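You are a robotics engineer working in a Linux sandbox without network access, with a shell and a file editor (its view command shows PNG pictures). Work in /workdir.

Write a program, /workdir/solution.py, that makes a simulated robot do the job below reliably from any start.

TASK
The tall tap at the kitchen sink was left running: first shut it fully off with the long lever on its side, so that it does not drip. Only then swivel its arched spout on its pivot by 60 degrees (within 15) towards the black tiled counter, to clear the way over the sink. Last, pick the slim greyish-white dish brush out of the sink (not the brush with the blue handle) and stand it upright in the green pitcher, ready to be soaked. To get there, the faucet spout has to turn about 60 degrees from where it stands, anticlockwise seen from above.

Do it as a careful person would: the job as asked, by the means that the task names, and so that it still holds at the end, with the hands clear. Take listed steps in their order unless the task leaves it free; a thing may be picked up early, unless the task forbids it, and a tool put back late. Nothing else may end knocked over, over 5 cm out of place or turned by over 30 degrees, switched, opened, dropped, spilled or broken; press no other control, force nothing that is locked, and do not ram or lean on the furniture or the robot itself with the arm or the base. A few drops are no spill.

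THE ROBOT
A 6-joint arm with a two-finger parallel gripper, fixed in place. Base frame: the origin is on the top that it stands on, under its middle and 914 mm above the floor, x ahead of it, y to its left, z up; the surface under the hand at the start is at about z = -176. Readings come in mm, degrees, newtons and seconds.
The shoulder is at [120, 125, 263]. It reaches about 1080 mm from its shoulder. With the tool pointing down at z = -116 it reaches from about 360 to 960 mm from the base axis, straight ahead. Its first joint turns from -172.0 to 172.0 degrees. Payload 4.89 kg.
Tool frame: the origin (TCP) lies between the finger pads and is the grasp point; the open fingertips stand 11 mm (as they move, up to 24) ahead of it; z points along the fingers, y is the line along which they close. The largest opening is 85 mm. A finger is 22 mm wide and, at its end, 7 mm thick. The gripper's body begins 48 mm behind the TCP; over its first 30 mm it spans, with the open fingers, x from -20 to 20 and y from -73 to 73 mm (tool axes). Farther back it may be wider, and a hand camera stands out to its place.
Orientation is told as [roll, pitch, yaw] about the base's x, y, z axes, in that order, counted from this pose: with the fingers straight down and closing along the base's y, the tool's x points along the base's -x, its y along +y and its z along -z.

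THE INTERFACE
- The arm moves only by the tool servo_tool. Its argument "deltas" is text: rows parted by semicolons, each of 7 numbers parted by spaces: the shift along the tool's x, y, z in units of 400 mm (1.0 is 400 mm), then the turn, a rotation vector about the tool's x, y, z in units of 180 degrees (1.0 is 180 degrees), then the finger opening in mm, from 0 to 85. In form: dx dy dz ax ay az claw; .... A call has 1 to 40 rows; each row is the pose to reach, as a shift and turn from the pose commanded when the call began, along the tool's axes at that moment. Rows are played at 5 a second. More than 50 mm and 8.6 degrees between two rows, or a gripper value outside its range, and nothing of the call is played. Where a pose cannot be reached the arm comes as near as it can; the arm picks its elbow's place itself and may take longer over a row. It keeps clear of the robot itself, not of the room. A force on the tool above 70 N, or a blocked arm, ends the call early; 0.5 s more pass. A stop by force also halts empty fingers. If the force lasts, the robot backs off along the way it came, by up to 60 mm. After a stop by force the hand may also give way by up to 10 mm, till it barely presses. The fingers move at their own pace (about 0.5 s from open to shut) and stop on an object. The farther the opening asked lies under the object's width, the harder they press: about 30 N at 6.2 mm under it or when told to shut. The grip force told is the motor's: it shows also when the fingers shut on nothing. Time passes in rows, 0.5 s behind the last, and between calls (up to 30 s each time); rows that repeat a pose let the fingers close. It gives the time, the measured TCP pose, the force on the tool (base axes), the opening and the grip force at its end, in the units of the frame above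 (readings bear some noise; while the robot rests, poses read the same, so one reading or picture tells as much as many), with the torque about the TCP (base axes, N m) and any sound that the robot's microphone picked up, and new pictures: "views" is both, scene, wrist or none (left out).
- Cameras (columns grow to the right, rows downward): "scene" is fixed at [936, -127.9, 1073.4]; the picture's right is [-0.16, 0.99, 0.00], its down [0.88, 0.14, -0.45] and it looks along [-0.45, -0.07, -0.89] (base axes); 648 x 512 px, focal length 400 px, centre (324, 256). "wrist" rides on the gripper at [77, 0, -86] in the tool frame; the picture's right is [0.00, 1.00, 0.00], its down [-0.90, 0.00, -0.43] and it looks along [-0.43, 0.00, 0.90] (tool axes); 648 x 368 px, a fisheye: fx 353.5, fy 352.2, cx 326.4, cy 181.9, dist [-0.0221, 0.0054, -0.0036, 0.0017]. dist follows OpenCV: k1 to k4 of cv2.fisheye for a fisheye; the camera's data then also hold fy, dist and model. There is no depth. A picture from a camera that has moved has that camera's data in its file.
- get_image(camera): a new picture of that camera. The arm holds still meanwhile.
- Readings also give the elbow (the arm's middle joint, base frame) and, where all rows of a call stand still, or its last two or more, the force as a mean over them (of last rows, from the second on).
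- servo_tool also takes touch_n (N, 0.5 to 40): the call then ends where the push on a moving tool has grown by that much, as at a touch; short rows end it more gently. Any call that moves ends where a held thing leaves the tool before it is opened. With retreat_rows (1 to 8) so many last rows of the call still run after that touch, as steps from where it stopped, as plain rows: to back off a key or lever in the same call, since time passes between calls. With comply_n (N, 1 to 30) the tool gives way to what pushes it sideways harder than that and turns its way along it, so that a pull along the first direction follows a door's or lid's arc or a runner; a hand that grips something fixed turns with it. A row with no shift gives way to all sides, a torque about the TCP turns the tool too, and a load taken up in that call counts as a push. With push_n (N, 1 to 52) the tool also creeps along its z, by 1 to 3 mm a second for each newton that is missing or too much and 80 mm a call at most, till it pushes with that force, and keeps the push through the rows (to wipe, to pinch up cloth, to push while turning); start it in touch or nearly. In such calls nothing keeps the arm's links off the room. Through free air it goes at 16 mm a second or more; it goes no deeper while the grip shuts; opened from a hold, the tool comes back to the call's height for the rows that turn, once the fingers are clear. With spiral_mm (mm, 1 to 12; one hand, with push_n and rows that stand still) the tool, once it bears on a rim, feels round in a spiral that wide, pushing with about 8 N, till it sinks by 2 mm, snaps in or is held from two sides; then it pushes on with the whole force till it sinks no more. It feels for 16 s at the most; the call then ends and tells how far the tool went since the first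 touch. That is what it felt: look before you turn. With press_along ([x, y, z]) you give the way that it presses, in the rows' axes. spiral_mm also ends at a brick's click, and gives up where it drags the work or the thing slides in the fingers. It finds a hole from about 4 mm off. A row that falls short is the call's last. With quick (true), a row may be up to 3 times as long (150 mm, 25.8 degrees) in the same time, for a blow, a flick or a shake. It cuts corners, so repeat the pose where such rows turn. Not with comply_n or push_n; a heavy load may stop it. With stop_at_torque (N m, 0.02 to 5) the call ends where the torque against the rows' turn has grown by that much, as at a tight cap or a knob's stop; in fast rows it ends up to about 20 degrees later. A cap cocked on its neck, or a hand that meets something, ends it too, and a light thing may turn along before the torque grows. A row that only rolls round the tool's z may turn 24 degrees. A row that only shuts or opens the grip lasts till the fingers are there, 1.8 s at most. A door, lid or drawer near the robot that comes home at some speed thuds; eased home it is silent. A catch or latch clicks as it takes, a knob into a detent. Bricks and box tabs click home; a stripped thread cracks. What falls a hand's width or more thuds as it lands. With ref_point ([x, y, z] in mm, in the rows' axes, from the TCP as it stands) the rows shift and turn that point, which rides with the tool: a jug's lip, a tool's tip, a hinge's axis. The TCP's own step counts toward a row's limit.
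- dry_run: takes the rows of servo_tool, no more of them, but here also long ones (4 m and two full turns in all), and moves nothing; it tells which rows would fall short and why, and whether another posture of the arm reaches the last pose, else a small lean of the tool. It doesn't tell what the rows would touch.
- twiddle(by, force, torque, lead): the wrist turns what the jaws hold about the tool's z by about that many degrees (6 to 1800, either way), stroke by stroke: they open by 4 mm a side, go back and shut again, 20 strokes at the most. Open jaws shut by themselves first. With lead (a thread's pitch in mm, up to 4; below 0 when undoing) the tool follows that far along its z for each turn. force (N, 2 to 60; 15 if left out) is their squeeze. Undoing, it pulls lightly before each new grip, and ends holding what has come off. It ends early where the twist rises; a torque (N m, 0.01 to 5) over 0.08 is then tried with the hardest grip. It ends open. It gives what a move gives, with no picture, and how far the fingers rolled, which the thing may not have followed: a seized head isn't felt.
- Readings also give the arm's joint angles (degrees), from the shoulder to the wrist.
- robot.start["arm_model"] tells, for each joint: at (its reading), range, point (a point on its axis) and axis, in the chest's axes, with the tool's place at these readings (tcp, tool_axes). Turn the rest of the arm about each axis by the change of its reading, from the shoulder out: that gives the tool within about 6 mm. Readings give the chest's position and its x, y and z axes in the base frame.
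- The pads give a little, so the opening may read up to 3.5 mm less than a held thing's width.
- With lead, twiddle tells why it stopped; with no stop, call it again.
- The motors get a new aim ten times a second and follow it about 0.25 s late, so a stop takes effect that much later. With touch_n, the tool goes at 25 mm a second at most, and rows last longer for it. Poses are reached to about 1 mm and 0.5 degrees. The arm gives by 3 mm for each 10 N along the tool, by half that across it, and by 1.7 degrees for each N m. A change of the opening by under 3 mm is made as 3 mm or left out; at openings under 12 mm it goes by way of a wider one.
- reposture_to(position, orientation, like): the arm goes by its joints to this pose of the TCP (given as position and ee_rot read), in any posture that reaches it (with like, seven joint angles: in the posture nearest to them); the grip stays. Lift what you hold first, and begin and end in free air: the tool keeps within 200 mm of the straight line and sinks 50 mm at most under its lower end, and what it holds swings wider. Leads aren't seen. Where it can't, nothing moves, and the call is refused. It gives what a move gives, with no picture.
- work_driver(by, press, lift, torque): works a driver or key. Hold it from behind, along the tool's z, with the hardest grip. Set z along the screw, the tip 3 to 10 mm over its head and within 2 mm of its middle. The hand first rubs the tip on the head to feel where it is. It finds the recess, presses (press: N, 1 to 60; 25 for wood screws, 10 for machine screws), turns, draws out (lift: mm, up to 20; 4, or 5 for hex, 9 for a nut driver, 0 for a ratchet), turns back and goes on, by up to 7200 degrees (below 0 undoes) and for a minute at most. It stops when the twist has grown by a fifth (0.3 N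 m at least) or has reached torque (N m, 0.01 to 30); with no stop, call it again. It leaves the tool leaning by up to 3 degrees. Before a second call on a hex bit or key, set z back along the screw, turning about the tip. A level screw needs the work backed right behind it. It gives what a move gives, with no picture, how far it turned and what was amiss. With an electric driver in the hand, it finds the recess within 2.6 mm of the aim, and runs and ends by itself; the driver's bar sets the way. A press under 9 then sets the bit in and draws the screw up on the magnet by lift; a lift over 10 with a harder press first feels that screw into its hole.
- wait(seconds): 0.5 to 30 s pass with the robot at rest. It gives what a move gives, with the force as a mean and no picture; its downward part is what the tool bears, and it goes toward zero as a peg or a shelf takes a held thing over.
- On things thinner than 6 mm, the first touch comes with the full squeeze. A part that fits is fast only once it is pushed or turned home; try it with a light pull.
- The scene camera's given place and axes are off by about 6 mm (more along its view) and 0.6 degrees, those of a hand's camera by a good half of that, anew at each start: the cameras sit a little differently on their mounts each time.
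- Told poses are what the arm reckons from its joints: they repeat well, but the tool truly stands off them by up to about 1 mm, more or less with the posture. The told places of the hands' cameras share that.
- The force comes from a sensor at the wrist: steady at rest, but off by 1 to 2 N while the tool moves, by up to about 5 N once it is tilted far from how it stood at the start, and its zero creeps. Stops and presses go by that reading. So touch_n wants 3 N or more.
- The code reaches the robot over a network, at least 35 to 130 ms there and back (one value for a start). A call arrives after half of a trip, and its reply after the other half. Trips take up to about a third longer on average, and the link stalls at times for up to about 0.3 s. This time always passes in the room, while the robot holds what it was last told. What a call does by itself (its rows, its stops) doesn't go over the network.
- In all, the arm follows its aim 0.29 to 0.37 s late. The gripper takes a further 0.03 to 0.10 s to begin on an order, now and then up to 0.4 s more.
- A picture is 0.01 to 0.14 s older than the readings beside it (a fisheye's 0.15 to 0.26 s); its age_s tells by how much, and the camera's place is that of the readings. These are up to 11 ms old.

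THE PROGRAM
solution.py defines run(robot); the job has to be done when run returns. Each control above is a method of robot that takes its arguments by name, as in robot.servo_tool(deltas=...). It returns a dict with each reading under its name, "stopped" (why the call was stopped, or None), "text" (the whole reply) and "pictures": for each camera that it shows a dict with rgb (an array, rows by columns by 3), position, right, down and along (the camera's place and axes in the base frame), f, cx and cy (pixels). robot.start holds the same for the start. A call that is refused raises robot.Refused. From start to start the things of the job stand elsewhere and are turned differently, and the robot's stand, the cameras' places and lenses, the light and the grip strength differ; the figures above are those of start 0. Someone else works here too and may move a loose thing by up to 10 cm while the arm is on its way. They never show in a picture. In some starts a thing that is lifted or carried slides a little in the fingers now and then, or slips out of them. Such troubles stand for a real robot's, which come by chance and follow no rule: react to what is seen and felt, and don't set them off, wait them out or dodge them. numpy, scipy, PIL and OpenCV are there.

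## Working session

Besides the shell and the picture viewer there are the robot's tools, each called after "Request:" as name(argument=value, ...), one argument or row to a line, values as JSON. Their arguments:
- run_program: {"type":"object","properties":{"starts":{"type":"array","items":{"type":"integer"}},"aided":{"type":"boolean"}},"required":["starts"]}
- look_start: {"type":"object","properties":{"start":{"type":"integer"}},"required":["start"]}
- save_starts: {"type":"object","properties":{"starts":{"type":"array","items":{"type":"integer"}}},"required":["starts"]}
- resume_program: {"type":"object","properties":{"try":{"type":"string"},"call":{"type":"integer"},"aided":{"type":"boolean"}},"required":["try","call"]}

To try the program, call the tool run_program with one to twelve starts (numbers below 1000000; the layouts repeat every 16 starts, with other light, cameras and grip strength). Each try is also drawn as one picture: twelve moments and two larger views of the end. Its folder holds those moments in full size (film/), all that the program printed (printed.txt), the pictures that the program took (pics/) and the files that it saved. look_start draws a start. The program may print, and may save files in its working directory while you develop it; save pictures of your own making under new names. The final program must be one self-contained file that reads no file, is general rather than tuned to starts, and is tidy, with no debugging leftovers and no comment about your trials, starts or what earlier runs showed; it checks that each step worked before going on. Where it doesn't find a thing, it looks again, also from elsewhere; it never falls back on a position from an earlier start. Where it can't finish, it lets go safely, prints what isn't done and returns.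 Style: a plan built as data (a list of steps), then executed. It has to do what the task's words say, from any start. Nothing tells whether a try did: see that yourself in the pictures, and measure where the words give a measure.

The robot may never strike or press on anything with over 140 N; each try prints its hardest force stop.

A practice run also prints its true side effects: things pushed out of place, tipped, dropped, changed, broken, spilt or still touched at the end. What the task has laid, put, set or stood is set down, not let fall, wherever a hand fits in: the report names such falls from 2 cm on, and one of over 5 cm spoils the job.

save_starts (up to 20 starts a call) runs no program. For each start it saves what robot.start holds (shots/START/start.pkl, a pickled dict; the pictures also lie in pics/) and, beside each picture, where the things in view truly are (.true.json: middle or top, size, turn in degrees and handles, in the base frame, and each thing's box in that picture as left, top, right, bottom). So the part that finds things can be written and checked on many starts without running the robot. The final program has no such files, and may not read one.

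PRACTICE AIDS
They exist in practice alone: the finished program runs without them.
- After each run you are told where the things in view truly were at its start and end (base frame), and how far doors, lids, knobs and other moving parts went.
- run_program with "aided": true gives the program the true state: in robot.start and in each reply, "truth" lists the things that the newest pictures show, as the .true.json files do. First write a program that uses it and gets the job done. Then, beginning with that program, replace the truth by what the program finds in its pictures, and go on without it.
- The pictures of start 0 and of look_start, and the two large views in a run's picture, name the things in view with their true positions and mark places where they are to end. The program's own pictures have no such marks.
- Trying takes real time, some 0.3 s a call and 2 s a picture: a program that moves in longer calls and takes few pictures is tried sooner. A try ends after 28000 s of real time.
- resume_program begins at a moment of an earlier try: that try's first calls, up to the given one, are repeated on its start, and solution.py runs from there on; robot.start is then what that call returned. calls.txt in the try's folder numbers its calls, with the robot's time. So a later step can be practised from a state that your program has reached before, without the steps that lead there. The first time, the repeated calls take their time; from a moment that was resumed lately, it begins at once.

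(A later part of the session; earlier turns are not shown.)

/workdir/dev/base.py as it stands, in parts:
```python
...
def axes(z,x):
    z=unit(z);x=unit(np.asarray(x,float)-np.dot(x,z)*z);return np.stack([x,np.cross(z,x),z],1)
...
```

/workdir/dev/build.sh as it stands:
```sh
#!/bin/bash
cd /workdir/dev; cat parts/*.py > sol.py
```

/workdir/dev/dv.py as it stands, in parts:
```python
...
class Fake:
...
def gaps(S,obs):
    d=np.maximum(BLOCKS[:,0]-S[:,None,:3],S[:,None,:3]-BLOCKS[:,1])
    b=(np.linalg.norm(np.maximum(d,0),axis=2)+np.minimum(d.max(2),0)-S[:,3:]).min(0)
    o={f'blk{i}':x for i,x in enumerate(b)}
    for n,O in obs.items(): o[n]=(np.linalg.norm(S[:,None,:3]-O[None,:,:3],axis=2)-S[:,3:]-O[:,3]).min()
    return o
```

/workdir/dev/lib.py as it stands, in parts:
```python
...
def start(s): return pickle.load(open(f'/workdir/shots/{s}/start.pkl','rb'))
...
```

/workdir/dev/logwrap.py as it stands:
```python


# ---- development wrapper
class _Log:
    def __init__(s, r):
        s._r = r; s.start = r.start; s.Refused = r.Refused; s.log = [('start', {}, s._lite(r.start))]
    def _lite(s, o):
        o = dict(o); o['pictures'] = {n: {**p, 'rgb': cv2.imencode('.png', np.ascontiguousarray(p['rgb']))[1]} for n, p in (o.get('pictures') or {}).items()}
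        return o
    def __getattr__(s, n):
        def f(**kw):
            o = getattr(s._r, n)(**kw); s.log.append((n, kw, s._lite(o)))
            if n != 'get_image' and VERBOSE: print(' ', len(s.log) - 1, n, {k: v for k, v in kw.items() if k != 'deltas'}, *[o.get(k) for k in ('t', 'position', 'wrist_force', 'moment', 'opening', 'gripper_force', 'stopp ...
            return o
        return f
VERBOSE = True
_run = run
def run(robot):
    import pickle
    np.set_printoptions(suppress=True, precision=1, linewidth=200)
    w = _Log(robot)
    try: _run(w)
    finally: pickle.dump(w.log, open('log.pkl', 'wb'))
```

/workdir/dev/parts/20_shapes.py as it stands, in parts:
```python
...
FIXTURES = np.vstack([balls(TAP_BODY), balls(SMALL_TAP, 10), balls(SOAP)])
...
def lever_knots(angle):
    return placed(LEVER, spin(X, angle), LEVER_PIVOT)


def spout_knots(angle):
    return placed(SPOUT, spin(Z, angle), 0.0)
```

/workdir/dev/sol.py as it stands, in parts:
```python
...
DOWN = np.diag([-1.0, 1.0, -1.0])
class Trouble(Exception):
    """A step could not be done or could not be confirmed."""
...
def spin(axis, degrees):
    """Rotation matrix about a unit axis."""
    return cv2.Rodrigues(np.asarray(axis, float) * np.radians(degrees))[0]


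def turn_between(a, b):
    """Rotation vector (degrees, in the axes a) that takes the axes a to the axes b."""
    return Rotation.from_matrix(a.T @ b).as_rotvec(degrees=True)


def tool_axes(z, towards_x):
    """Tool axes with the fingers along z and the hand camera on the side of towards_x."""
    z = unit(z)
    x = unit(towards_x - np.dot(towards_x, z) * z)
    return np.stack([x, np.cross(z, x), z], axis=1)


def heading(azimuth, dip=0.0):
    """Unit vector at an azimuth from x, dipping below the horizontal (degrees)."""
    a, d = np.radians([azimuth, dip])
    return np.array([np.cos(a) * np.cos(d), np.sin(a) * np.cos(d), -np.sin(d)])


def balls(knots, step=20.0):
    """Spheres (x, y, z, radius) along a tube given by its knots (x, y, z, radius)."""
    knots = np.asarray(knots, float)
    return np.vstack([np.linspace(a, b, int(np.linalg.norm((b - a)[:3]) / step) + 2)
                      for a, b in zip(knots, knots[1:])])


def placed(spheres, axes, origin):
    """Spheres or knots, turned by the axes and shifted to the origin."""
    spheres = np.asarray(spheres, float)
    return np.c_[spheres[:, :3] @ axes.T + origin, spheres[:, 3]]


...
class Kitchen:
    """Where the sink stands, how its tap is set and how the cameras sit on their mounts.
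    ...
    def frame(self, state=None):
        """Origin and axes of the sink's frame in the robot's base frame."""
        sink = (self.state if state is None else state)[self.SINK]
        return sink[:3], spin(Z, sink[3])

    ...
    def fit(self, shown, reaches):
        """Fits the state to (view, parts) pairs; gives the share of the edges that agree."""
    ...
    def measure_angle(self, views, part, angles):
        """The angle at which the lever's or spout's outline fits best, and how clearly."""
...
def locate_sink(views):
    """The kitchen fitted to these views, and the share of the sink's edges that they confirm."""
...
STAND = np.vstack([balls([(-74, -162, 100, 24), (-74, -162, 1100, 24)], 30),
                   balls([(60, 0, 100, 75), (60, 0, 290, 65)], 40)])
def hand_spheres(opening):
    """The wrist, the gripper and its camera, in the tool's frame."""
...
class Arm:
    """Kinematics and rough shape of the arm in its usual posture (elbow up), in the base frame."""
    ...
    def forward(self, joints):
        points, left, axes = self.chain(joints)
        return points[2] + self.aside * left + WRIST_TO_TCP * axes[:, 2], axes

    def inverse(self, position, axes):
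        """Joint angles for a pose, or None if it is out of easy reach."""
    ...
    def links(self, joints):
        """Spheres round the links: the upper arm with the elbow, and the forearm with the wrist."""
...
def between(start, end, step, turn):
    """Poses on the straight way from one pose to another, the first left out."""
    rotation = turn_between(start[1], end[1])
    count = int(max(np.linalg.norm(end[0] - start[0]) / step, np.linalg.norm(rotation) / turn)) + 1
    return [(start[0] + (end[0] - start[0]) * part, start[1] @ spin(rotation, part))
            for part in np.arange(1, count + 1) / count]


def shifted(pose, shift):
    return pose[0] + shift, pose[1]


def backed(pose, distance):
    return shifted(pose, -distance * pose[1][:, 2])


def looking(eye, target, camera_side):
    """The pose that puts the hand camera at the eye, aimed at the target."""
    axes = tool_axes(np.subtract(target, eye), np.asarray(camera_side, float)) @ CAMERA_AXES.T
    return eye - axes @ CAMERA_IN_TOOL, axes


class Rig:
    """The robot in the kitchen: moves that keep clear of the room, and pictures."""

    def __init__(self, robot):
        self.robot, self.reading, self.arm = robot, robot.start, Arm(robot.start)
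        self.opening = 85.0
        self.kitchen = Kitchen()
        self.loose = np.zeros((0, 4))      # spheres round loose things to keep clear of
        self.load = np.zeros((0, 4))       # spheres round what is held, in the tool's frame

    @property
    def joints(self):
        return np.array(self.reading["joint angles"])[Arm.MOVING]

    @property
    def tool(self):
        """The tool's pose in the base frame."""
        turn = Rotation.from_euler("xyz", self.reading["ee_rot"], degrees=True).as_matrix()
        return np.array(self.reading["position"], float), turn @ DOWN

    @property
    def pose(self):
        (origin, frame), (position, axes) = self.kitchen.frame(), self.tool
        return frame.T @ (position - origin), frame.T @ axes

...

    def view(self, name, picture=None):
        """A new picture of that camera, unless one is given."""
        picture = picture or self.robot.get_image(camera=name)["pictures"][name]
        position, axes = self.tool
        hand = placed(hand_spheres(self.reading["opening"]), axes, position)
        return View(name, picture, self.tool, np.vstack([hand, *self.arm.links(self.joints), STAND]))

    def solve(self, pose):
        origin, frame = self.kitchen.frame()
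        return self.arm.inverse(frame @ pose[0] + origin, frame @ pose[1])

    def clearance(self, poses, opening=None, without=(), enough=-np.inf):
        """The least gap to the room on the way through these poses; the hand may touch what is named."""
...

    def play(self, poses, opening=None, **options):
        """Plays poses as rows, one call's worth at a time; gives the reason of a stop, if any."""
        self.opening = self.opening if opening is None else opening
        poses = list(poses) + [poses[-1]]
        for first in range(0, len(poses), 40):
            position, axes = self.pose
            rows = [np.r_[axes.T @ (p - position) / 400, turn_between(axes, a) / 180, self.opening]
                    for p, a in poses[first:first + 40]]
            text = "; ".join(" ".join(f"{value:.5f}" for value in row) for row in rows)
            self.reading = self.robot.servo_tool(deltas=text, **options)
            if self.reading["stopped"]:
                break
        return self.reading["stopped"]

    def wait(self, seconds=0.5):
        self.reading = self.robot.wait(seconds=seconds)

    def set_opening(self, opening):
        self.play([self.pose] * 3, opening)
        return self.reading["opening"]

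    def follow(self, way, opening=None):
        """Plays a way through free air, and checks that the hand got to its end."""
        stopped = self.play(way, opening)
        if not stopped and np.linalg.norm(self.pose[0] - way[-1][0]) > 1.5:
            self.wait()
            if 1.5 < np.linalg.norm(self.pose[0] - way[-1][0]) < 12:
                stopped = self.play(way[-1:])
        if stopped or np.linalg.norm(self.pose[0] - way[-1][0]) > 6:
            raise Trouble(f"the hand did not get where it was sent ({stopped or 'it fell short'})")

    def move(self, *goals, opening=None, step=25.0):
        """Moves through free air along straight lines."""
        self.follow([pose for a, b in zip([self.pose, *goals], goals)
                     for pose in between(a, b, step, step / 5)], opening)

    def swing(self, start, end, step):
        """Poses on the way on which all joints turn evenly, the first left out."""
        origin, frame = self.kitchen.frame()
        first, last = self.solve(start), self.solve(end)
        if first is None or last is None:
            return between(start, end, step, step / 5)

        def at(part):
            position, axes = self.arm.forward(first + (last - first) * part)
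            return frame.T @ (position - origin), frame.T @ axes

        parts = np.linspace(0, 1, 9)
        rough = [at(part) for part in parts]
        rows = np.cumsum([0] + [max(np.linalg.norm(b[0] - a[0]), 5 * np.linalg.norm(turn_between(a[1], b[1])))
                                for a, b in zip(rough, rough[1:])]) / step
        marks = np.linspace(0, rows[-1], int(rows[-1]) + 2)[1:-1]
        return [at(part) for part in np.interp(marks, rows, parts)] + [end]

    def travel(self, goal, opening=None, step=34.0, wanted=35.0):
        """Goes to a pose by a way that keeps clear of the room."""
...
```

View /workdir/pics/a.png

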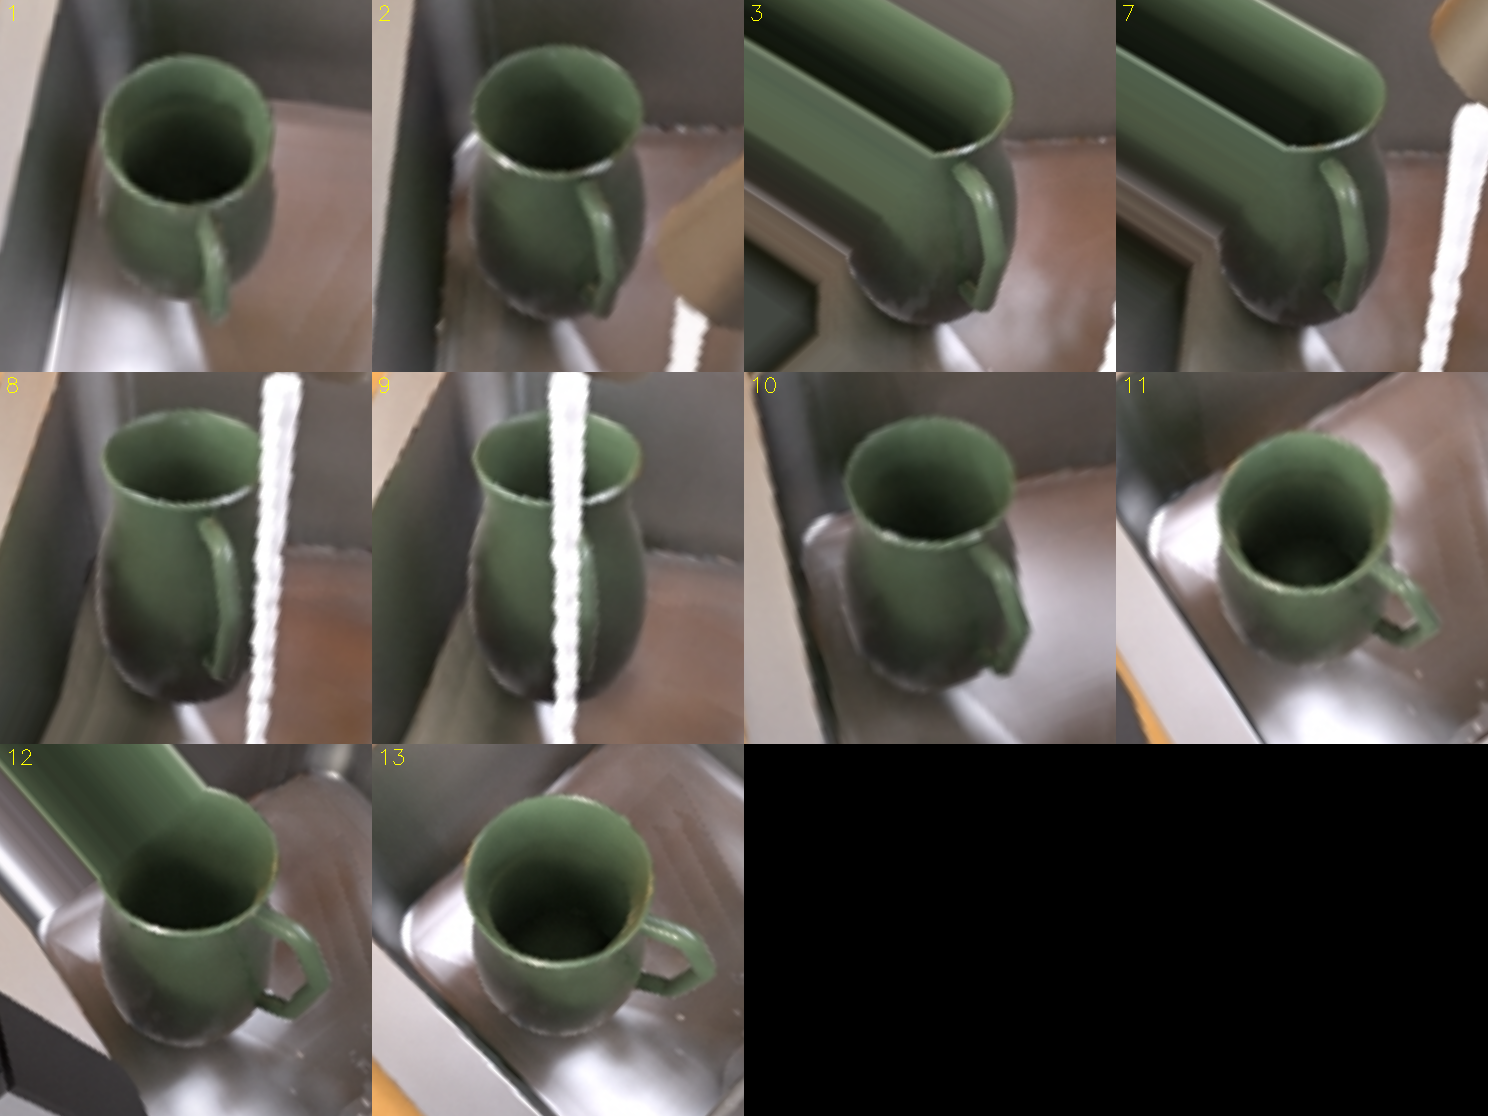

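```bash
cd /workdir/dev; cat > q1.py <<'EOF'
from dv import *
def rigfor(s,spout=58,lever=0):
    rig=Rig(Fake(lib.start(s)));fr=lib.frame(s);rig.kitchen.state[:6]=fr[0],fr[1],0,np.degrees(fr[2]),lever,spout;return rig
def pit(u,v,h):
    ring=[(44*np.cos(a),44*np.sin(a),z,r) for a in np.radians(np.arange(0,360,15)) for z,r in((-4,9),(-22,4))]
    S=np.vstack([ring,balls([(0,0,-50,50),(0,0,-105,62),(0,0,-130,58)],15),balls([(45,0,-22,8),(80,0,-28,8),(104,0,-65,8),(92,0,-110,8),(60,0,-125,8)],10)])
    return placed(S,spin(Z,h),[u,v,0])
def why(rig,pose,op):
    o,F=rig.kitchen.frame();q=rig.solve(pose)
    if q is None: return (-99,'ik')
    OBS={'fix':FIXTURES,'spout':balls(spout_knots(rig.kitchen.spout),10),'lever':balls(lever_knots(rig.kitchen.lever),10),'stand':placed(STAND,F.T,-F.T@o)}
    if len(rig.loose):OBS['loose']=rig.loose
    L=placed(rig.arm.links(q)[1],F.T,-F.T@o);H=placed(hand_spheres(op),pose[1],pose[0])
    return sorted((round(v),n+k) for n,S in(('a',L),('h',H)) for k,v in gaps(S,OBS).items())
def place(u,v,az,dip,below=True,reach=239):
    z=heading(az,dip);R=tool_axes(z,-Z if below else Z);return np.array([u,v,-167+reach])-8*z,R
if __name__=='__main__':
  rig=rigfor(0)
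  for dip in (15,25):
   for (u,v) in((259,309),(213,174),(325,180),(325,320),(130,300),(130,130)):
    rig.loose=pit(u,v,0);print(dip,u,v,end=': ')
    for az in range(-75,76,15):
        w=why(rig,place(u,v,az,dip),10);w=w if w[1]=='ik' else w[0];print('%4d %-6s'%w,end=' ')
    print()
  print('spout')
  for s in(0,5):
   rig=rigfor(s)
   for side in(1,-1):
    for phi in range(10,71,10):
      row=[]
      for a in(0,20,40,60):
        rig.kitchen.state[5]=a;n=np.array([0,np.sin(np.radians(phi)),np.cos(np.radians(phi))]);S=spin(Z,a)
        p=(S@(np.array([0,105,295])+110*n),S@tool_axes(-n,side*np.cross(X,n)))
        w=why(rig,p,45);row.append('%4d %-6s'%(w if w[1]=='ik' else [x for x in w if x[1]!='hspout'][0]))
      print(s,side,phi,*row,rig.solve(p))
EOF
python q1.py
```

```text
15 259 309:   -7 hblk0    -7 hblk0   -12 ablk0   -14 ablk0    -5 ablk0    46 ablk0    25 aspout   -3 aspout  -17 aspout  -17 aspout  -11 aspout 
15 213 174:   -1 ablk0    -9 ablk0    15 ablk0    50 aspout   -1 aspout  -45 aspout  -38 aspout  -39 alever  -29 afix    -53 ablk5   -98 ablk5  
15 325 180:    1 ablk0    -9 ablk0    11 ablk0    55 hloose   34 ablk1    -2 ablk1   -42 afix    -60 afix    -46 aspout  -53 ablk5   -99 ik     
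15 325 320:   -7 hblk0    -7 hblk0   -12 ablk0   -14 ablk0   -11 ablk0    37 ablk0    49 ablk1    14 ablk1   -10 afix     -8 afix      3 hfix   
15 130 300:   -7 hblk0    -7 hblk0   -12 ablk0   -14 ablk0    -1 ablk0    11 aspout  -30 aspout  -46 aspout  -45 aspout  -35 aspout  -41 aspout 
15 130 130:    3 ablk0    18 ablk0    36 aspout  -19 aspout  -47 aspout  -18 afix    -31 afix    -33 afix    -58 hfix    -89 ablk5  -131 ablk5  
25 259 309:   16 hblk0    16 hblk0    16 hblk0    24 hblk0    36 ablk0    57 hloose   34 aspout    8 aspout   -5 aspout  -10 aspout   -3 aspout 
25 213 174:   57 hloose   44 ablk0    52 ablk0    50 aspout    2 aspout  -39 aspout  -46 aspout  -31 alever  -14 hspout  -50 aspout  -87 ablk6  
25 325 180:   57 hloose   44 ablk0    50 ablk0    57 hloose   51 aspout    7 afix    -32 afix    -59 afix    -46 aspout  -48 aspout  -99 ik     
25 325 320:   16 hblk0    16 hblk0    16 hblk0    18 hblk0    34 ablk0    57 hloose   57 hloose   34 afix      6 afix     14 aspout   23 aspout 
25 130 300:   16 hblk0    16 hblk0    16 hblk0    29 hblk0    38 ablk0    20 aspout  -16 aspout  -41 aspout  -53 aspout  -46 aspout  -51 aspout 
25 130 130:   57 ablk0    57 ablk0    31 aspout  -19 aspout  -48 aspout  -15 afix    -26 afix    -24 alever  -50 hspout  -77 ablk6  -103 ablk5  
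spout
0 1 10   41 hblk8    38 hblk8   -99 ik       11 hblk8  [-52.3   0.7  98.4 108.4  86.2 158. ]
0 1 20   81 hblk8    75 hblk8   -99 ik       31 hblk8  [-55.3  -6.3 109.7 121.6  81.6 156. ]
0 1 30  121 hblk8   112 hblk8   -99 ik       44 hblk8  [-59.  -12.1 120.5 135.2  76.  154.4]
0 1 40  159 hblk8   142 hblk8   -99 ik       56 hblk8  [-63.3 -16.3 131.  149.8  69.4 153.3]
0 1 50  140 aspout  154 hblk8   -99 ik       64 hblk8  [-68.2 -17.6 140.9 166.4  61.7 153.2]
0 1 60  120 aspout  152 afix    -99 ik       59 hfix   [-73.4 -13.6 149.9 187.8  53.5 154.7]
0 1 70  103 aspout  124 aspout  -99 ik       34 hfix   [-78.3   0.2 156.6 218.2  45.5 159. ]
0 -1 10   67 ablk8    70 ablk8    58 hblk8    18 hblk8  [-52.3   0.7  98.4 108.4  86.2 -22. ]
0 -1 20  112 ablk8   105 hblk8    83 hblk8    32 hblk8  [-55.3  -6.3 109.7 121.6  81.6 -24. ]
0 -1 30  146 hblk8   129 hblk8    96 hblk8    44 hblk8  [-59.  -12.1 120.5 135.2  76.  -25.6]
0 -1 40  161 hblk8   142 hblk8   106 hblk8    56 hblk8  [-63.3 -16.3 131.  149.8  69.4 -26.7]
0 -1 50  140 aspout  154 hblk8   116 hblk8    64 hblk8  [-68.2 -17.6 140.9 166.4  61.7 -26.8]
0 -1 60  120 aspout  152 afix    119 hfix     43 hfix   [-73.4 -13.6 149.9 187.8  53.5 -25.3]
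0 -1 70  103 aspout  124 aspout   98 astand   21 hfix   [-78.3   0.2 156.6 218.2  45.5 -21. ]
5 1 10   41 hblk8    38 hblk8   -99 ik       11 hblk8  [-98.6   6.3  92.5 107.9  86.  156.7]
5 1 20   81 hblk8    75 hblk8   -99 ik       31 hblk8  [-101.4   -0.5  104.2  121.8   81.2  154.9]
5 1 30  119 astand  103 astand  -99 ik       31 astand [-104.8   -5.9  115.4  136.    75.6  153.6]
5 1 40  127 astand  111 astand  -99 ik       19 astand [-108.7   -9.4  125.9  151.4   69.1  152.9]
5 1 50  136 astand  119 astand  -99 ik       -1 astand [-113.    -9.9  135.6  168.9   61.9  153.3]
5 1 60  124 aspout  126 astand  -99 ik      -30 astand [-117.4   -5.4  143.9  190.5   54.3  155.5]
5 1 70  104 aspout  129 afix    -99 ik      -46 astand [-121.2    6.4  149.6  218.3   47.3  160.3]
5 -1 10   74 ablk8    74 hblk8    58 hblk8    18 hblk8  [-98.6   6.3  92.5 107.9  86.  -23.3]
5 -1 20  109 astand   94 astand   71 astand   32 hblk8  [-101.4   -0.5  104.2  121.8   81.2  -25.1]
5 -1 30  119 astand  103 astand   73 astand   31 astand [-104.8   -5.9  115.4  136.    75.6  -26.4]
5 -1 40  127 astand  111 astand   73 astand   19 astand [-108.7   -9.4  125.9  151.4   69.1  -27.1]
5 -1 50  136 astand  119 astand   75 astand   -1 astand [-113.    -9.9  135.6  168.9   61.9  -26.7]
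5 -1 60  124 aspout  126 astand   76 astand  -30 astand [-117.4   -5.4  143.9  190.5   54.3  -24.5]
5 -1 70  104 aspout  129 afix     77 astand  -46 astand [-121.2    6.4  149.6  218.3   47.3  -19.7]
```

```bash
cd /workdir/dev; python - <<'EOF'
s=open('parts/50_motion.py').read()
s=s.replace('''        self.opening = 85.0
''','''        self.opening, self.aim = 85.0, self.tool     # as last commanded
''')
s=s.replace('''    @property
    def pose(self):
        (origin, frame), (position, axes) = self.kitchen.frame(), self.tool
        return frame.T @ (position - origin), frame.T @ axes
''','''    @property
    def pose(self):
        return self.from_base(self.tool)
''')
s=s.replace('''    def view(self, name, picture=None):''','''    def from_base(self, pose):
        origin, frame = self.kitchen.frame()
        return frame.T @ (pose[0] - origin), frame.T @ pose[1]

    def to_base(self, pose):
        origin, frame = self.kitchen.frame()
        return frame @ pose[0] + origin, frame @ pose[1]

    def view(self, name, picture=None):''')
s=s.replace('''        origin, frame = self.kitchen.frame()
        return self.arm.inverse(frame @ pose[0] + origin, frame @ pose[1])
''','''        return self.arm.inverse(*self.to_base(pose))
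''')
i=s.index('    def play(');j=s.index('    def wait(')
s=s[:i]+'''    def roomiest(self, options, way_of, wanted=40.0, **how):
        """The first option whose way has the wanted gap, or else the one with the widest."""
        best, widest = None, 0.0
        for option in options:
            gap = self.clearance(way_of(option), enough=widest, **how)
            if gap > widest:
                best, widest = option, gap
            if widest >= wanted:
                break
        if best is None:
            raise Trouble("there is no room for the hand")
        return best

    def play(self, poses, opening=None, **options):
        """Plays poses as rows, one call's worth at a time; gives the reason of a stop, if any."""
        self.opening = self.opening if opening is None else opening
        poses = list(poses) + [poses[-1]]
        for first in range(0, len(poses), 40):
            (position, axes), part = self.from_base(self.aim), poses[first:first + 40]
            rows = [np.r_[axes.T @ (p - position) / 400, turn_between(axes, a) / 180, self.opening] for p, a in part]
            text = "; ".join(" ".join(f"{value:.6f}" for value in row) for row in rows)
            self.reading = self.robot.servo_tool(deltas=text, **options)
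            self.aim = self.tool if self.reading["stopped"] else self.to_base(part[-1])
            if self.reading["stopped"]:
                break
        return self.reading["stopped"]

'''+s[j:]
s=s.replace("self.play([self.pose] * 3, opening)","self.play([self.from_base(self.aim)] * 3, opening)")
s=s.replace('''            if 1.5 < np.linalg.norm(self.pose[0] - way[-1][0]) < 12:
                stopped = self.play(way[-1:])
''','''            self.aim = self.tool
            if 1.5 < np.linalg.norm(self.pose[0] - way[-1][0]) < 12:
                stopped = self.play(way[-1:])
''')
s=s.replace('''        origin, frame = self.kitchen.frame()
        first, last = self.solve(start), self.solve(end)
''','''        first, last = self.solve(start), self.solve(end)
''')
s=s.replace('''            position, axes = self.arm.forward(first + (last - first) * part)
            return frame.T @ (position - origin), frame.T @ axes
''','''            return self.from_base(self.arm.forward(first + (last - first) * part))
''')
open('parts/50_motion.py','w').write(s)
EOF
./build.sh
cat > exp2.py <<'EOF'
def lever_grip(angle,fingers):
    _,_,knee,tip=lever_knots(angle)[:,:3]
    return knee+.62*(tip-knee),tool_axes(fingers,knee-tip)
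def lever_way(fingers,angle):
    return [shifted(backed(lever_grip(angle,fingers),150),35*X),backed(lever_grip(angle,fingers),60),lever_grip(angle,fingers)]
def spout_grip(angle,phi,lean):
    n=spin(X,-phi)@Z;t=np.cross(n,X);S=spin(Z,angle)
    return S@(np.array([0,105,295])+110*n),S@spin(t,lean)@tool_axes(-n,t)
def dense(stops,step=20):
    return [stops[0]]+[p for a,b in zip(stops,stops[1:]) for p in between(a,b,step,8)]
def run(robot):
    rig=Rig(robot)
    V=[rig.view(n,p) for n,p in robot.start['pictures'].items()]
    rig.kitchen,g=locate_sink(V);print(g,rig.kitchen.state)
    rig.travel(looking((-170,330,620),(-20,170,0),-X))
    V+=[rig.view('wrist'),rig.view('scene')]
    rig.kitchen,g=locate_sink(V);k=rig.kitchen;print(g,k.state)
    SIDE=looking((-130,260,400),(-90,60,100),(1,0,0))
    rig.travel(SIDE);V.append(rig.view('wrist'))
    S=[(v,['sink','spout']) for v in V[:-1]]+[(V[-1],['sink','spout','lever'])]
    print(k.fit(S,(6,4,3,2)),k.state)
    opts=[heading(a,d) for a in(-78,-80,-76,-82,-74) for d in(34,31,37)]
    way=lambda f:dense(lever_way(f,45)+lever_way(f,0)[::-1])
    f=rig.roomiest(opts,way,opening=44,without=['lever']);print('fingers',f*100,rig.clearance(way(f),44,['lever']))
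    rig.travel(lever_way(f,k.lever)[0],opening=44);S.append((rig.view('wrist'),['lever','spout']))
    print(k.fit(S,(6,4,3,2)),k.state)
    th0=k.lever;_,near,grip=lever_way(f,th0)
    rig.move(near)
    rig.play(between(rig.pose,grip,8,5),touch_n=8);rig.wait();zero=rig.force
    rig.set_opening(0);y=grip[1][:,1];off=(rig.pose[0]-grip[0])@y;print('off',off,(rig.force-zero)@grip[1])
    G=lambda th:backed(shifted(lever_grip(th,f),1.3*off*lever_grip(th,f)[1][:,1]),.14*(th0-max(th,0)))
    last=th0
    for th in (35,20,8,2,-2,-6,-10):
        rig.play([G(a) for a in np.linspace(last,th,int((last-th)/3)+2)[1:]]);last=th
        print('th',th,(rig.pose[0]-G(th)[0])@G(th)[1],(rig.force-zero)@G(th)[1],'tang',round((rig.force-zero)@spin(X,max(th,0))@Y,1))
    rig.view('wrist')
    rig.set_opening(44);rig.move(backed(rig.pose,60),shifted(backed(rig.pose,150),35*X));v=rig.view('wrist')
    print('lever seen',k.measure_angle([v],'lever',np.arange(-15,60,.5)));k.state[4]=0
    rig.travel(SIDE,85);v=rig.view('wrist')
    print('lever seen',k.measure_angle([v],'lever',np.arange(-15,60,.5)))
    opts=[(p,l) for l in(0,15,-15,25,-25) for p in(30,40,20)]
    o=rig.roomiest(opts,lambda o:[backed(spout_grip(a,*o),b) for a,b in((0,80),(0,0),(20,0),(40,0),(60,0),(60,40),(60,80))],opening=50,without=['spout']);print(o)
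    rig.travel(backed(spout_grip(k.spout,*o),80),50);rig.view('wrist')
    rig.play(between(rig.pose,spout_grip(k.spout,*o),10,5),touch_n=8);rig.wait();zero=rig.force
    rig.set_opening(0);last=k.spout
    for a in(10,30,50,57):
        rig.play([spout_grip(b,*o) for b in np.linspace(last,a,int((a-last)/2.5)+2)[1:]]);last=a
        P=spout_grip(a,*o);print('sp',a,(rig.pose[0]-P[0])@P[1],(rig.force-zero)@P[1])
    rig.set_opening(50);k.state[5]=57;rig.move(backed(rig.pose,80))
    for eye,t in(((80,300,560),(60,200,-100)),((160,260,330),(150,230,-170))):
        rig.travel(looking(eye,t,-X),85);v=rig.view('wrist');print('spout seen',k.measure_angle([v],'spout',np.arange(-15,90,.5)))
    rig.view('scene')


EOF
cat > sim.py <<'EOF'
# kinematic dry run of a dev program with canned perception
from dv import *
class Kin:
    def __init__(s,st):
        s.start=lib.start(st);s.arm=Arm(s.start);s.r=dict(s.start);s.t=0
        s.pose=np.array(s.r['position'],float),Rotation.from_euler('xyz',s.r['ee_rot'],degrees=True).as_matrix()@DOWN
    def servo_tool(s,deltas,**kw):
        rows=np.array([[float(x) for x in r.split()] for r in deltas.split(';')]);p,R=s.pose;prev=s.pose
        for r in rows:
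            cur=p+R@r[:3]*400,R@spin(r[3:6],180)
            assert np.linalg.norm(cur[0]-prev[0])<50 and np.linalg.norm(turn_between(prev[1],cur[1]))<8.6,(cur[0]-prev[0],turn_between(prev[1],cur[1]))
            prev=cur
        s.pose=cur;q=s.arm.inverse(*cur);s.t+=len(rows)/5+.5
        s.r=dict(s.r,position=cur[0],ee_rot=Rotation.from_matrix(cur[1]@DOWN).as_euler('xyz',degrees=True),opening=rows[-1,6],stopped=None,t=s.t);s.r['joint angles']=np.insert(q,2,0)
        print('   ->',len(rows),cur[0],q);return s.r
    def wait(s,seconds):return s.r
    def get_image(s,camera):return s.start
if __name__=='__main__':
    st=int(sys.argv[2]);ns=sol.__dict__;exec(open(sys.argv[1]).read(),ns);fr=lib.frame(st)
    sol.locate_sink=lambda V:(Kitchen(fr[0],fr[1],np.degrees(fr[2])),1)
    Kitchen.fit=lambda *a:1;Kitchen.measure_angle=lambda *a:(0,1)
    f0=Rig.follow
    def follow(s,way,op=None):print('   gap',round(s.clearance(way,op)));f0(s,way,op)
    Rig.follow=follow
    ns['run'](Kin(st))
EOF
python sim.py exp2.py 5 | grep -v '^th\|^sp ' ; cat sol.py exp2.py logwrap.py > ../solution.py
```

```text
1 [ 156. -707.    0.  -45.   45.    0.    0.    0.    0.    0.    0.    0.    0.    0.    0.    0.    0.    0.]
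   gap 129
   -> 9 [ 291.6 -411.4  522.7] [-67.9   1.2  77.8  72.9 107.9 -20.3]
1 [ 156. -707.    0.  -45.   45.    0.    0.    0.    0.    0.    0.    0.    0.    0.    0.    0.    0.    0.]
   gap 57
   -> 32 [ 189.2 -461.7  305.4] [-92.9  -8.6 143.6 179.9  85.6 124. ]
1 [ 156. -707.    0.  -45.   45.    0.    0.    0.    0.    0.    0.    0.    0.    0.    0.    0.    0.    0.]
fingers [ 20.7 -83.2 -51.5] 15.66282719915803
   gap 35
   -> 10 [ 105.  -521.4  181.9] [-87.1  34.3 137.9 226.3 118.6  79.7]
1 [ 156. -707.    0.  -45.   45.    0.    0.    0.    0.    0.    0.    0.    0.    0.    0.    0.    0.    0.]
   gap 17
   -> 5 [  40.5 -562.8  135.5] [-97.1  44.1 132.9 233.6 110.4  73.4]
   -> 9 [  14.  -606.9  104.6] [-99.9  50.  125.2 232.5 107.9  71.8]
   -> 4 [  14.  -606.9  104.6] [-99.9  50.  125.2 232.5 107.9  71.8]
off 0.0003374871145398669 [0. 0. 0.]
   -> 5 [  18.6 -601.9  110. ] [-99.4  49.1 126.2 232.4 108.4  70.6]
   -> 7 [  26.4 -593.5  116.1] [-98.5  47.9 127.6 232.5 109.1  70.4]
   -> 6 [  33.1 -586.3  119.1] [-97.7  47.3 128.7 232.8 109.8  71.8]
   -> 4 [  36.6 -582.6  119.9] [-97.3  47.1 129.3 233.1 110.2  73.1]
   -> 3 [  38.8 -580.3  120.1] [-97.   47.  129.6 233.3 110.4  74.1]
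   -> 3 [  40.8 -578.2  119.9] [-96.7  47.  129.8 233.5 110.6  75.4]
   -> 3 [  42.9 -576.2  119.5] [-96.5  47.1 130.1 233.7 110.8  76.8]
   -> 4 [  42.9 -576.2  119.5] [-96.5  47.1 130.1 233.7 110.8  76.8]
   gap 12
   -> 8 [ 133.9 -490.7  196.7] [-81.8  30.3 140.9 223.4 122.8  86.4]
lever seen (0, 1)
   gap 52
   -> 9 [ 189.2 -461.7  305.4] [-92.9  -8.6 143.6 179.9  85.6 124. ]
lever seen (0, 1)
(30, 15)
   gap 58
   -> 23 [ 311.1 -581.2  457.2] [-66.8  21.6  67.1  84.6 123.   73.4]
   -> 9 [ 269.1 -593.9  390.3] [-70.7  20.5  79.1  98.  123.2  68.8]
   -> 4 [ 269.1 -593.9  390.3] [-70.7  20.5  79.1  98.  123.2  68.8]
   -> 6 [ 247.8 -575.9  390.3] [-72.2  14.3  89.4 109.5 122.8  55.1]
   -> 10 [ 197.4 -552.5  390.3] [-78.7   3.9 105.5 130.1 116.5  25.4]
   -> 10 [ 142.1 -547.6  390.3] [-90.   -3.2 115.  142.9 102.5  -4.4]
   -> 4 [ 122.7 -550.5  390.3] [-94.7  -4.5 116.7 144.8  96.3 -14.5]
   -> 4 [ 122.7 -550.5  390.3] [-94.7  -4.5 116.7 144.8  96.3 -14.5]
   gap 11
   -> 5 [ 135.  -508.4  457.2] [-93.4 -13.  113.5 133.   97.  -13.4]Traceback (most recent call last):
  File "/workdir/dev/sim.py", line 25, in <module>
    ns['run'](Kin(st))
    ~~~~~~~~~^^^^^^^^^
  File "<string>", line 51, in run
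  File "/workdir/dev/sol.py", line 642, in travel
    raise Trouble("no clear way for the arm")
sol.Trouble: no clear way for the arm
```

```bash
cd /workdir/dev; python - <<'EOF'
s=open('exp2.py').read()
s=s.replace("(((80,300,560),(60,200,-100)),((160,260,330),(150,230,-170)))","(((60,270,520),(20,230,-100)),((170,230,330),(170,250,-170)),((60,200,130),(82,230,-170)))").replace("rig.travel(looking(eye,t,-X),85)","rig.travel(looking(eye,t,-Y),85)")
s=s.replace("way=lambda f:dense(lever_way(f,45)+lever_way(f,0)[::-1])","way=lambda f:[backed(p,8) for p in dense(lever_way(f,45)+lever_way(f,0)[::-1])]")
open('exp2.py','w').write(s)
EOF
for s in 5 0 22; do python sim.py exp2.py $s | grep 'gap\|fingers\|^(\|Tr' | tr '\n' ' '; echo; done; python sim.py exp2.py 0 | tail -9; cat sol.py exp2.py logwrap.py > ../solution.py
```

```text
   gap 129    gap 57 fingers [ 14.9 -84.4 -51.5] 22.21253750866721    gap 49    gap 30    gap 20    gap 55 (30, 15)    gap 58    gap 11    gap 55    gap 158    gap 80 
   gap 145    gap 78 fingers [ 17.2 -81.1 -55.9] 19.82459351744852    gap 44    gap 23    gap 17    gap 58 (30, 0)    gap 45    gap 13    gap 38    gap 172    gap 79 
   gap -40    gap 50 fingers [ 17.2 -81.1 -55.9] 19.82459351744852    gap 44    gap 23    gap 17    gap 50 (20, 15)    gap 43    gap 11    gap 58    gap 151    gap 79 
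   gap 38
   -> 21 [662.7 -94.8 407.6] [ -10.4   15.6   82.9  100.6  119.4 -101.9]
spout seen (0, 1)
   gap 172
   -> 8 [ 780.  -123.2  220.6] [ -12.9   36.9   78.8  121.1  112.6 -104. ]
spout seen (0, 1)
   gap 79
   -> 8 [ 677.8 -146.8   23.3] [ -18.9   43.7  106.   160.3  107.4 -109.8]
spout seen (0, 1)
```

Request:
run_program(
  starts=[0,5],
)

```text
start 0: the program ran to its end; ended at 81 s after 42 calls; force stops 0; side effects: none; picture: runs/007_start0/film.png
truly, at the start (base frame, mm): faucet lever middle [517.0, -396.0, 82.0], turned to 45.0 degrees (shut 0.0, open 45.0); faucet spout middle [610.0, -276.0, 315.0], turned to 0.0 degrees (shut 0.0, open 60.0); dish brush middle [692.0, -190.0, -166.0], turned -90.0 degrees; stoneware pitcher middle [848.0, -89.0, -85.0], turned -159.0 degrees
truly, at the end (base frame, mm): faucet lever middle [517.0, -390.0, 84.0], turned to 0.0 degrees (shut 0.0, open 45.0); faucet spout middle [515.0, -328.0, 315.0], turned to 56.7 degrees (shut 0.0, open 60.0); dish brush middle [692.0, -190.0, -166.0], turned -90.0 degrees; stoneware pitcher middle [848.0, -89.0, -85.0], turned -159.0 degrees; soap tray middle [830.0, -400.0, 14.0], turned -90.0 degrees; soap dispenser middle [875.0, -400.0, 78.0], turned 180.0 degrees; soap dispenser pump middle [885.0, -400.0, 168.0], slid to -0.0 (shut 0.0, open 13.0); sink stopper middle [1005.0, -400.0, 19.0], turned -90.0 degrees
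truly, parts that move: faucet lever turns from 0 (shut) to 45 (open) degrees: 45 at the start, -0 to 45 on the way, 0 at the end; faucet spout turns from 0 (shut) to 60 (open) degrees: 0 at the start, 0 to 56.7 on the way, 56.7 at the end; drinking water lever turns from 0 (shut) to 60 (open) degrees: 0 at the start, 0 to 0 on the way, 0 at the end; soap dispenser pump slides from 0 (shut) to 13 (open) mm: -0 at the start, -0 to -0 on the way, -0 at the end; sink window right crank turns from 0 (shut) to 720 (open) degrees: 0 at the start, 0 to 0 on the way, 0 at the end; sink window right sash turns from 0 (shut) to 40 (open) degrees: 0 at the start, 0 to 0 on the way, 0 at the end
3.9 [439.2, -386.1, 118.9] [3.9, -7.1, -5.6] [-0.46, 0.36, 0.04] 26.4 29.3 None
th -2 [0.1 0.3 3.8] [ 0.3  2.5 10.8] tang -9.6
  17 servo_tool {} 35.3 [439.3, -385.9, 118.9] [5.4, -16.3, -4.3] [-0.2, 0.65, 0.27] 26.4 29.8 None
th -6 [-1.1  1.5  5.9] [-2.9  7.9 17.8] tang -18.8
  18 servo_tool {} 36.7 [439.5, -385.6, 118.9] [7.2, -23.2, -1.1] [-0.1, 0.81, 0.34] 26.9 29.8 None
th -10 [-2.1  3.   7.8] [-5.2 14.1 21.9] tang -25.7
  20 servo_tool {} 39.5 [439.4, -385.6, 119.0] [0.5, 2.3, -1.5] [-0.37, -0.01, -0.05] 43.9 0.0 None
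  21 servo_tool {} 41.8 [449.5, -265.2, 205.3] [0.8, 2.2, -1.5] [-0.38, 0.04, -0.09] 43.9 0.1 None
lever seen (np.float64(-0.5), np.float64(0.23637226733412653))
  23 servo_tool {} 44.7 [460.1, -192.3, 305.6] [0.2, 2.2, -0.7] [-0.29, -0.04, -0.13] 85.2 0.0 None
lever seen (np.float64(0.5), np.float64(0.2838479077146786))
(30, 0)
  25 servo_tool {} 49.6 [609.9, -189.4, 459.6] [0.2, 0.8, -0.8] [-0.17, 0.03, 0.03] 49.9 0.1 None
  27 servo_tool {'touch_n': 8} 54.0 [609.9, -229.2, 390.5] [-0.1, 1.4, -0.5] [-0.22, 0.0, 0.05] 49.9 0.1 None
  28 wait {'seconds': 0.5} 55.1 [609.9, -229.2, 390.5] [0.0, 1.4, -0.8] [-0.23, 0.02, 0.04] 49.9 0.0 None
  29 servo_tool {} 57.1 [610.0, -229.1, 390.7] [0.1, 1.0, -1.1] [-0.29, -0.15, 0.21] 26.4 29.6 None
  30 servo_tool {} 58.9 [582.7, -231.2, 390.5] [1.8, 2.1, 0.4] [-0.13, -0.03, 0.13] 26.9 29.8 None
sp 10 [ 0.2  0.4 -0.4] [-0.3  1.9 -1.2]
  31 servo_tool {} 61.6 [530.0, -250.2, 390.5] [0.1, 4.6, -0.1] [-0.15, 0.03, -0.08] 26.9 29.7 None
sp 30 [ 0.3  0.1 -0.5] [ 2.   1.7 -2. ]
  32 servo_tool {} 64.4 [487.5, -285.9, 390.5] [-2.0, 6.0, -0.5] [-0.23, 0.01, 0.0] 26.9 29.8 None
sp 50 [ 0.2  0.3 -0.5] [ 3.7  2.2 -2.5]
  33 servo_tool {} 66.0 [475.5, -301.9, 390.7] [-0.8, 5.6, 0.0] [-0.24, 0.14, -0.01] 26.9 30.0 None
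sp 57 [ 0.3 -0.1 -0.7] [ 2.2  3.1 -2.2]
  34 servo_tool {} 67.8 [475.7, -302.9, 390.8] [0.2, 2.0, -0.8] [-0.3, -0.03, -0.1] 50.4 0.0 None
  35 servo_tool {} 69.5 [441.7, -281.0, 460.0] [-0.4, 1.5, -0.5] [-0.21, -0.1, -0.05] 50.4 0.1 None
  36 servo_tool {} 74.5 [662.9, -93.8, 407.8] [-0.4, 0.9, -0.5] [-0.18, -0.05, 0.08] 85.2 0.1 None
spout seen (np.float64(54.0), np.float64(0.2893739168928761))
  38 servo_tool {} 77.4 [780.3, -122.6, 220.6] [0.2, 1.1, 0.2] [-0.14, 0.01, 0.05] 85.2 0.1 None
spout seen (np.float64(-15.0), np.float64(0.009230860793316214))
  40 servo_tool {} 80.2 [677.8, -145.9, 23.3] [1.0, 1.3, -0.6] [-0.23, 0.12, -0.02] 85.2 0.1 None
spout seen (np.float64(-15.0), np.float64(0.0))

start 5: the program ran to its end; ended at 80 s after 42 calls; force stops 0; side effects: none; picture: runs/007_start5/film.png
truly, at the start (base frame, mm): faucet lever middle [85.0, -646.0, 82.0], turned to 45.0 degrees (shut 0.0, open 45.0); faucet spout middle [236.0, -627.0, 315.0], turned to 0.0 degrees (shut 0.0, open 60.0); dish brush middle [355.0, -624.0, -166.0], turned -135.0 degrees; stoneware pitcher middle [518.0, -777.0, -85.0], turned 171.0 degrees
truly, at the end (base frame, mm): faucet lever middle [90.0, -641.0, 84.0], turned to 0.0 degrees (shut 0.0, open 45.0); faucet spout middle [131.0, -596.0, 315.0], turned to 57.3 degrees (shut 0.0, open 60.0); dish brush middle [355.0, -624.0, -166.0], turned -135.0 degrees; stoneware pitcher middle [518.0, -777.0, -85.0], turned 171.0 degrees; soap tray middle [304.0, -870.0, 14.0], turned -135.0 degrees; soap dispenser middle [336.0, -902.0, 78.0], turned 135.0 degrees; soap dispenser pump middle [343.0, -909.0, 168.0], slid to -0.0 (shut 0.0, open 13.0); sink stopper middle [428.0, -993.0, 19.0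], turned -135.0 degrees
truly, parts that move: faucet lever turns from 0 (shut) to 45 (open) degrees: 45 at the start, -0 to 45 on the way, 0 at the end; faucet spout turns from 0 (shut) to 60 (open) degrees: 0 at the start, 0 to 57.3 on the way, 57.3 at the end; drinking water lever turns from 0 (shut) to 60 (open) degrees: 0 at the start, 0 to 0 on the way, 0 at the end; soap dispenser pump slides from 0 (shut) to 13 (open) mm: -0 at the start, -0 to -0 on the way, -0 at the end; sink window right crank turns from 0 (shut) to 720 (open) degrees: 0 at the start, 0 to 0 on the way, 0 at the end
ool {} 34.2 [35.9, -584.9, 118.7] [-3.3, -13.6, -5.3] [0.0, 0.62, -0.3] 26.5 44.2 None
th -2 [-0.3  0.6  4.8] [ 2.   3.2 14.4] tang -12.5
  17 servo_tool {} 35.5 [36.2, -584.7, 118.7] [-8.0, -22.1, -3.1] [0.42, 0.64, -0.15] 26.5 44.6 None
th -6 [-1.4  1.7  6.9] [-0.3  9.7 21.6] tang -21.8
  18 servo_tool {} 36.8 [36.4, -584.6, 118.7] [-15.4, -25.1, -0.1] [0.68, 0.93, -0.17] 26.5 44.9 None
th -10 [-2.5  3.1  8.9] [-6.7 13.  25.8] tang -29.2
  20 servo_tool {} 39.5 [36.4, -584.6, 118.7] [1.7, -0.8, 0.3] [0.09, 0.08, -0.27] 43.7 0.1 None
  21 servo_tool {} 41.8 [136.4, -505.5, 196.7] [2.1, -1.7, 0.5] [0.18, 0.09, -0.38] 43.7 0.1 None
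lever seen (np.float64(-1.5), np.float64(0.23500492325213745))
  23 servo_tool {} 44.5 [188.8, -462.0, 305.6] [0.2, -0.9, 1.0] [0.16, 0.01, -0.06] 85.1 0.0 None
lever seen (np.float64(-1.0), np.float64(0.29421101031434793))
(30, 15)
  25 servo_tool {} 50.1 [310.4, -582.0, 458.0] [0.2, 0.4, -0.5] [-0.04, 0.06, 0.0] 50.4 0.0 None
  27 servo_tool {'touch_n': 8} 54.3 [268.2, -595.2, 390.9] [1.5, -0.3, 0.4] [0.07, 0.14, -0.08] 50.4 0.0 None
  28 wait {'seconds': 0.5} 55.4 [268.3, -595.1, 390.9] [1.5, -0.2, 0.7] [0.07, 0.11, -0.08] 50.4 0.1 None
  29 servo_tool {} 57.3 [268.5, -595.1, 391.0] [1.9, -1.4, 0.4] [-0.15, 0.28, 0.26] 26.9 44.3 None
  30 servo_tool {} 59.0 [248.1, -577.9, 390.9] [3.1, -3.2, 1.5] [0.2, 0.02, 0.15] 26.9 45.2 None
sp 10 [ 0.1  1.1 -0.3] [-1.7  2.9 -0.7]
  31 servo_tool {} 61.7 [198.0, -553.9, 391.1] [4.6, -2.7, 0.0] [-0.04, 0.22, 0.28] 26.9 44.7 None
sp 30 [ 0.1  1.1 -0.5] [-1.   3.9  0.4]
  32 servo_tool {} 64.5 [142.7, -548.8, 391.1] [4.4, 1.6, 0.8] [0.01, 0.14, 0.22] 26.9 44.6 None
sp 50 [-0.1  1.2 -0.4] [ 1.3  2.7 -1.6]
  33 servo_tool {} 66.0 [123.2, -551.5, 391.1] [4.5, 0.1, 0.5] [0.21, 0.28, 0.13] 26.9 44.6 None
sp 57 [-0.1  1.  -0.4] [-0.2  3.  -0.5]
  34 servo_tool {} 67.7 [121.9, -552.0, 391.2] [0.3, -0.6, 0.5] [0.11, 0.01, -0.07] 50.4 0.1 None
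  35 servo_tool {} 69.4 [134.3, -510.1, 458.3] [1.1, -0.7, 0.4] [0.09, 0.1, -0.14] 50.4 0.0 None
  36 servo_tool {} 74.4 [401.6, -536.9, 408.6] [0.4, -0.4, 0.4] [0.06, 0.01, -0.08] 85.1 0.0 None
spout seen (np.float64(53.5), np.float64(0.23015549153642376))
  38 servo_tool {} 77.1 [464.3, -640.1, 220.6] [1.1, -0.6, -0.1] [0.06, 0.13, -0.09] 85.1 0.0 None
spout seen (np.float64(-11.5), np.float64(0.009257571990489714))
  40 servo_tool {} 79.7 [374.9, -584.1, 23.9] [0.2, -0.6, 0.7] [0.11, -0.01, -0.04] 85.1 0.1 None
spout seen (np.float64(-15.0), np.float64(0.0))
```

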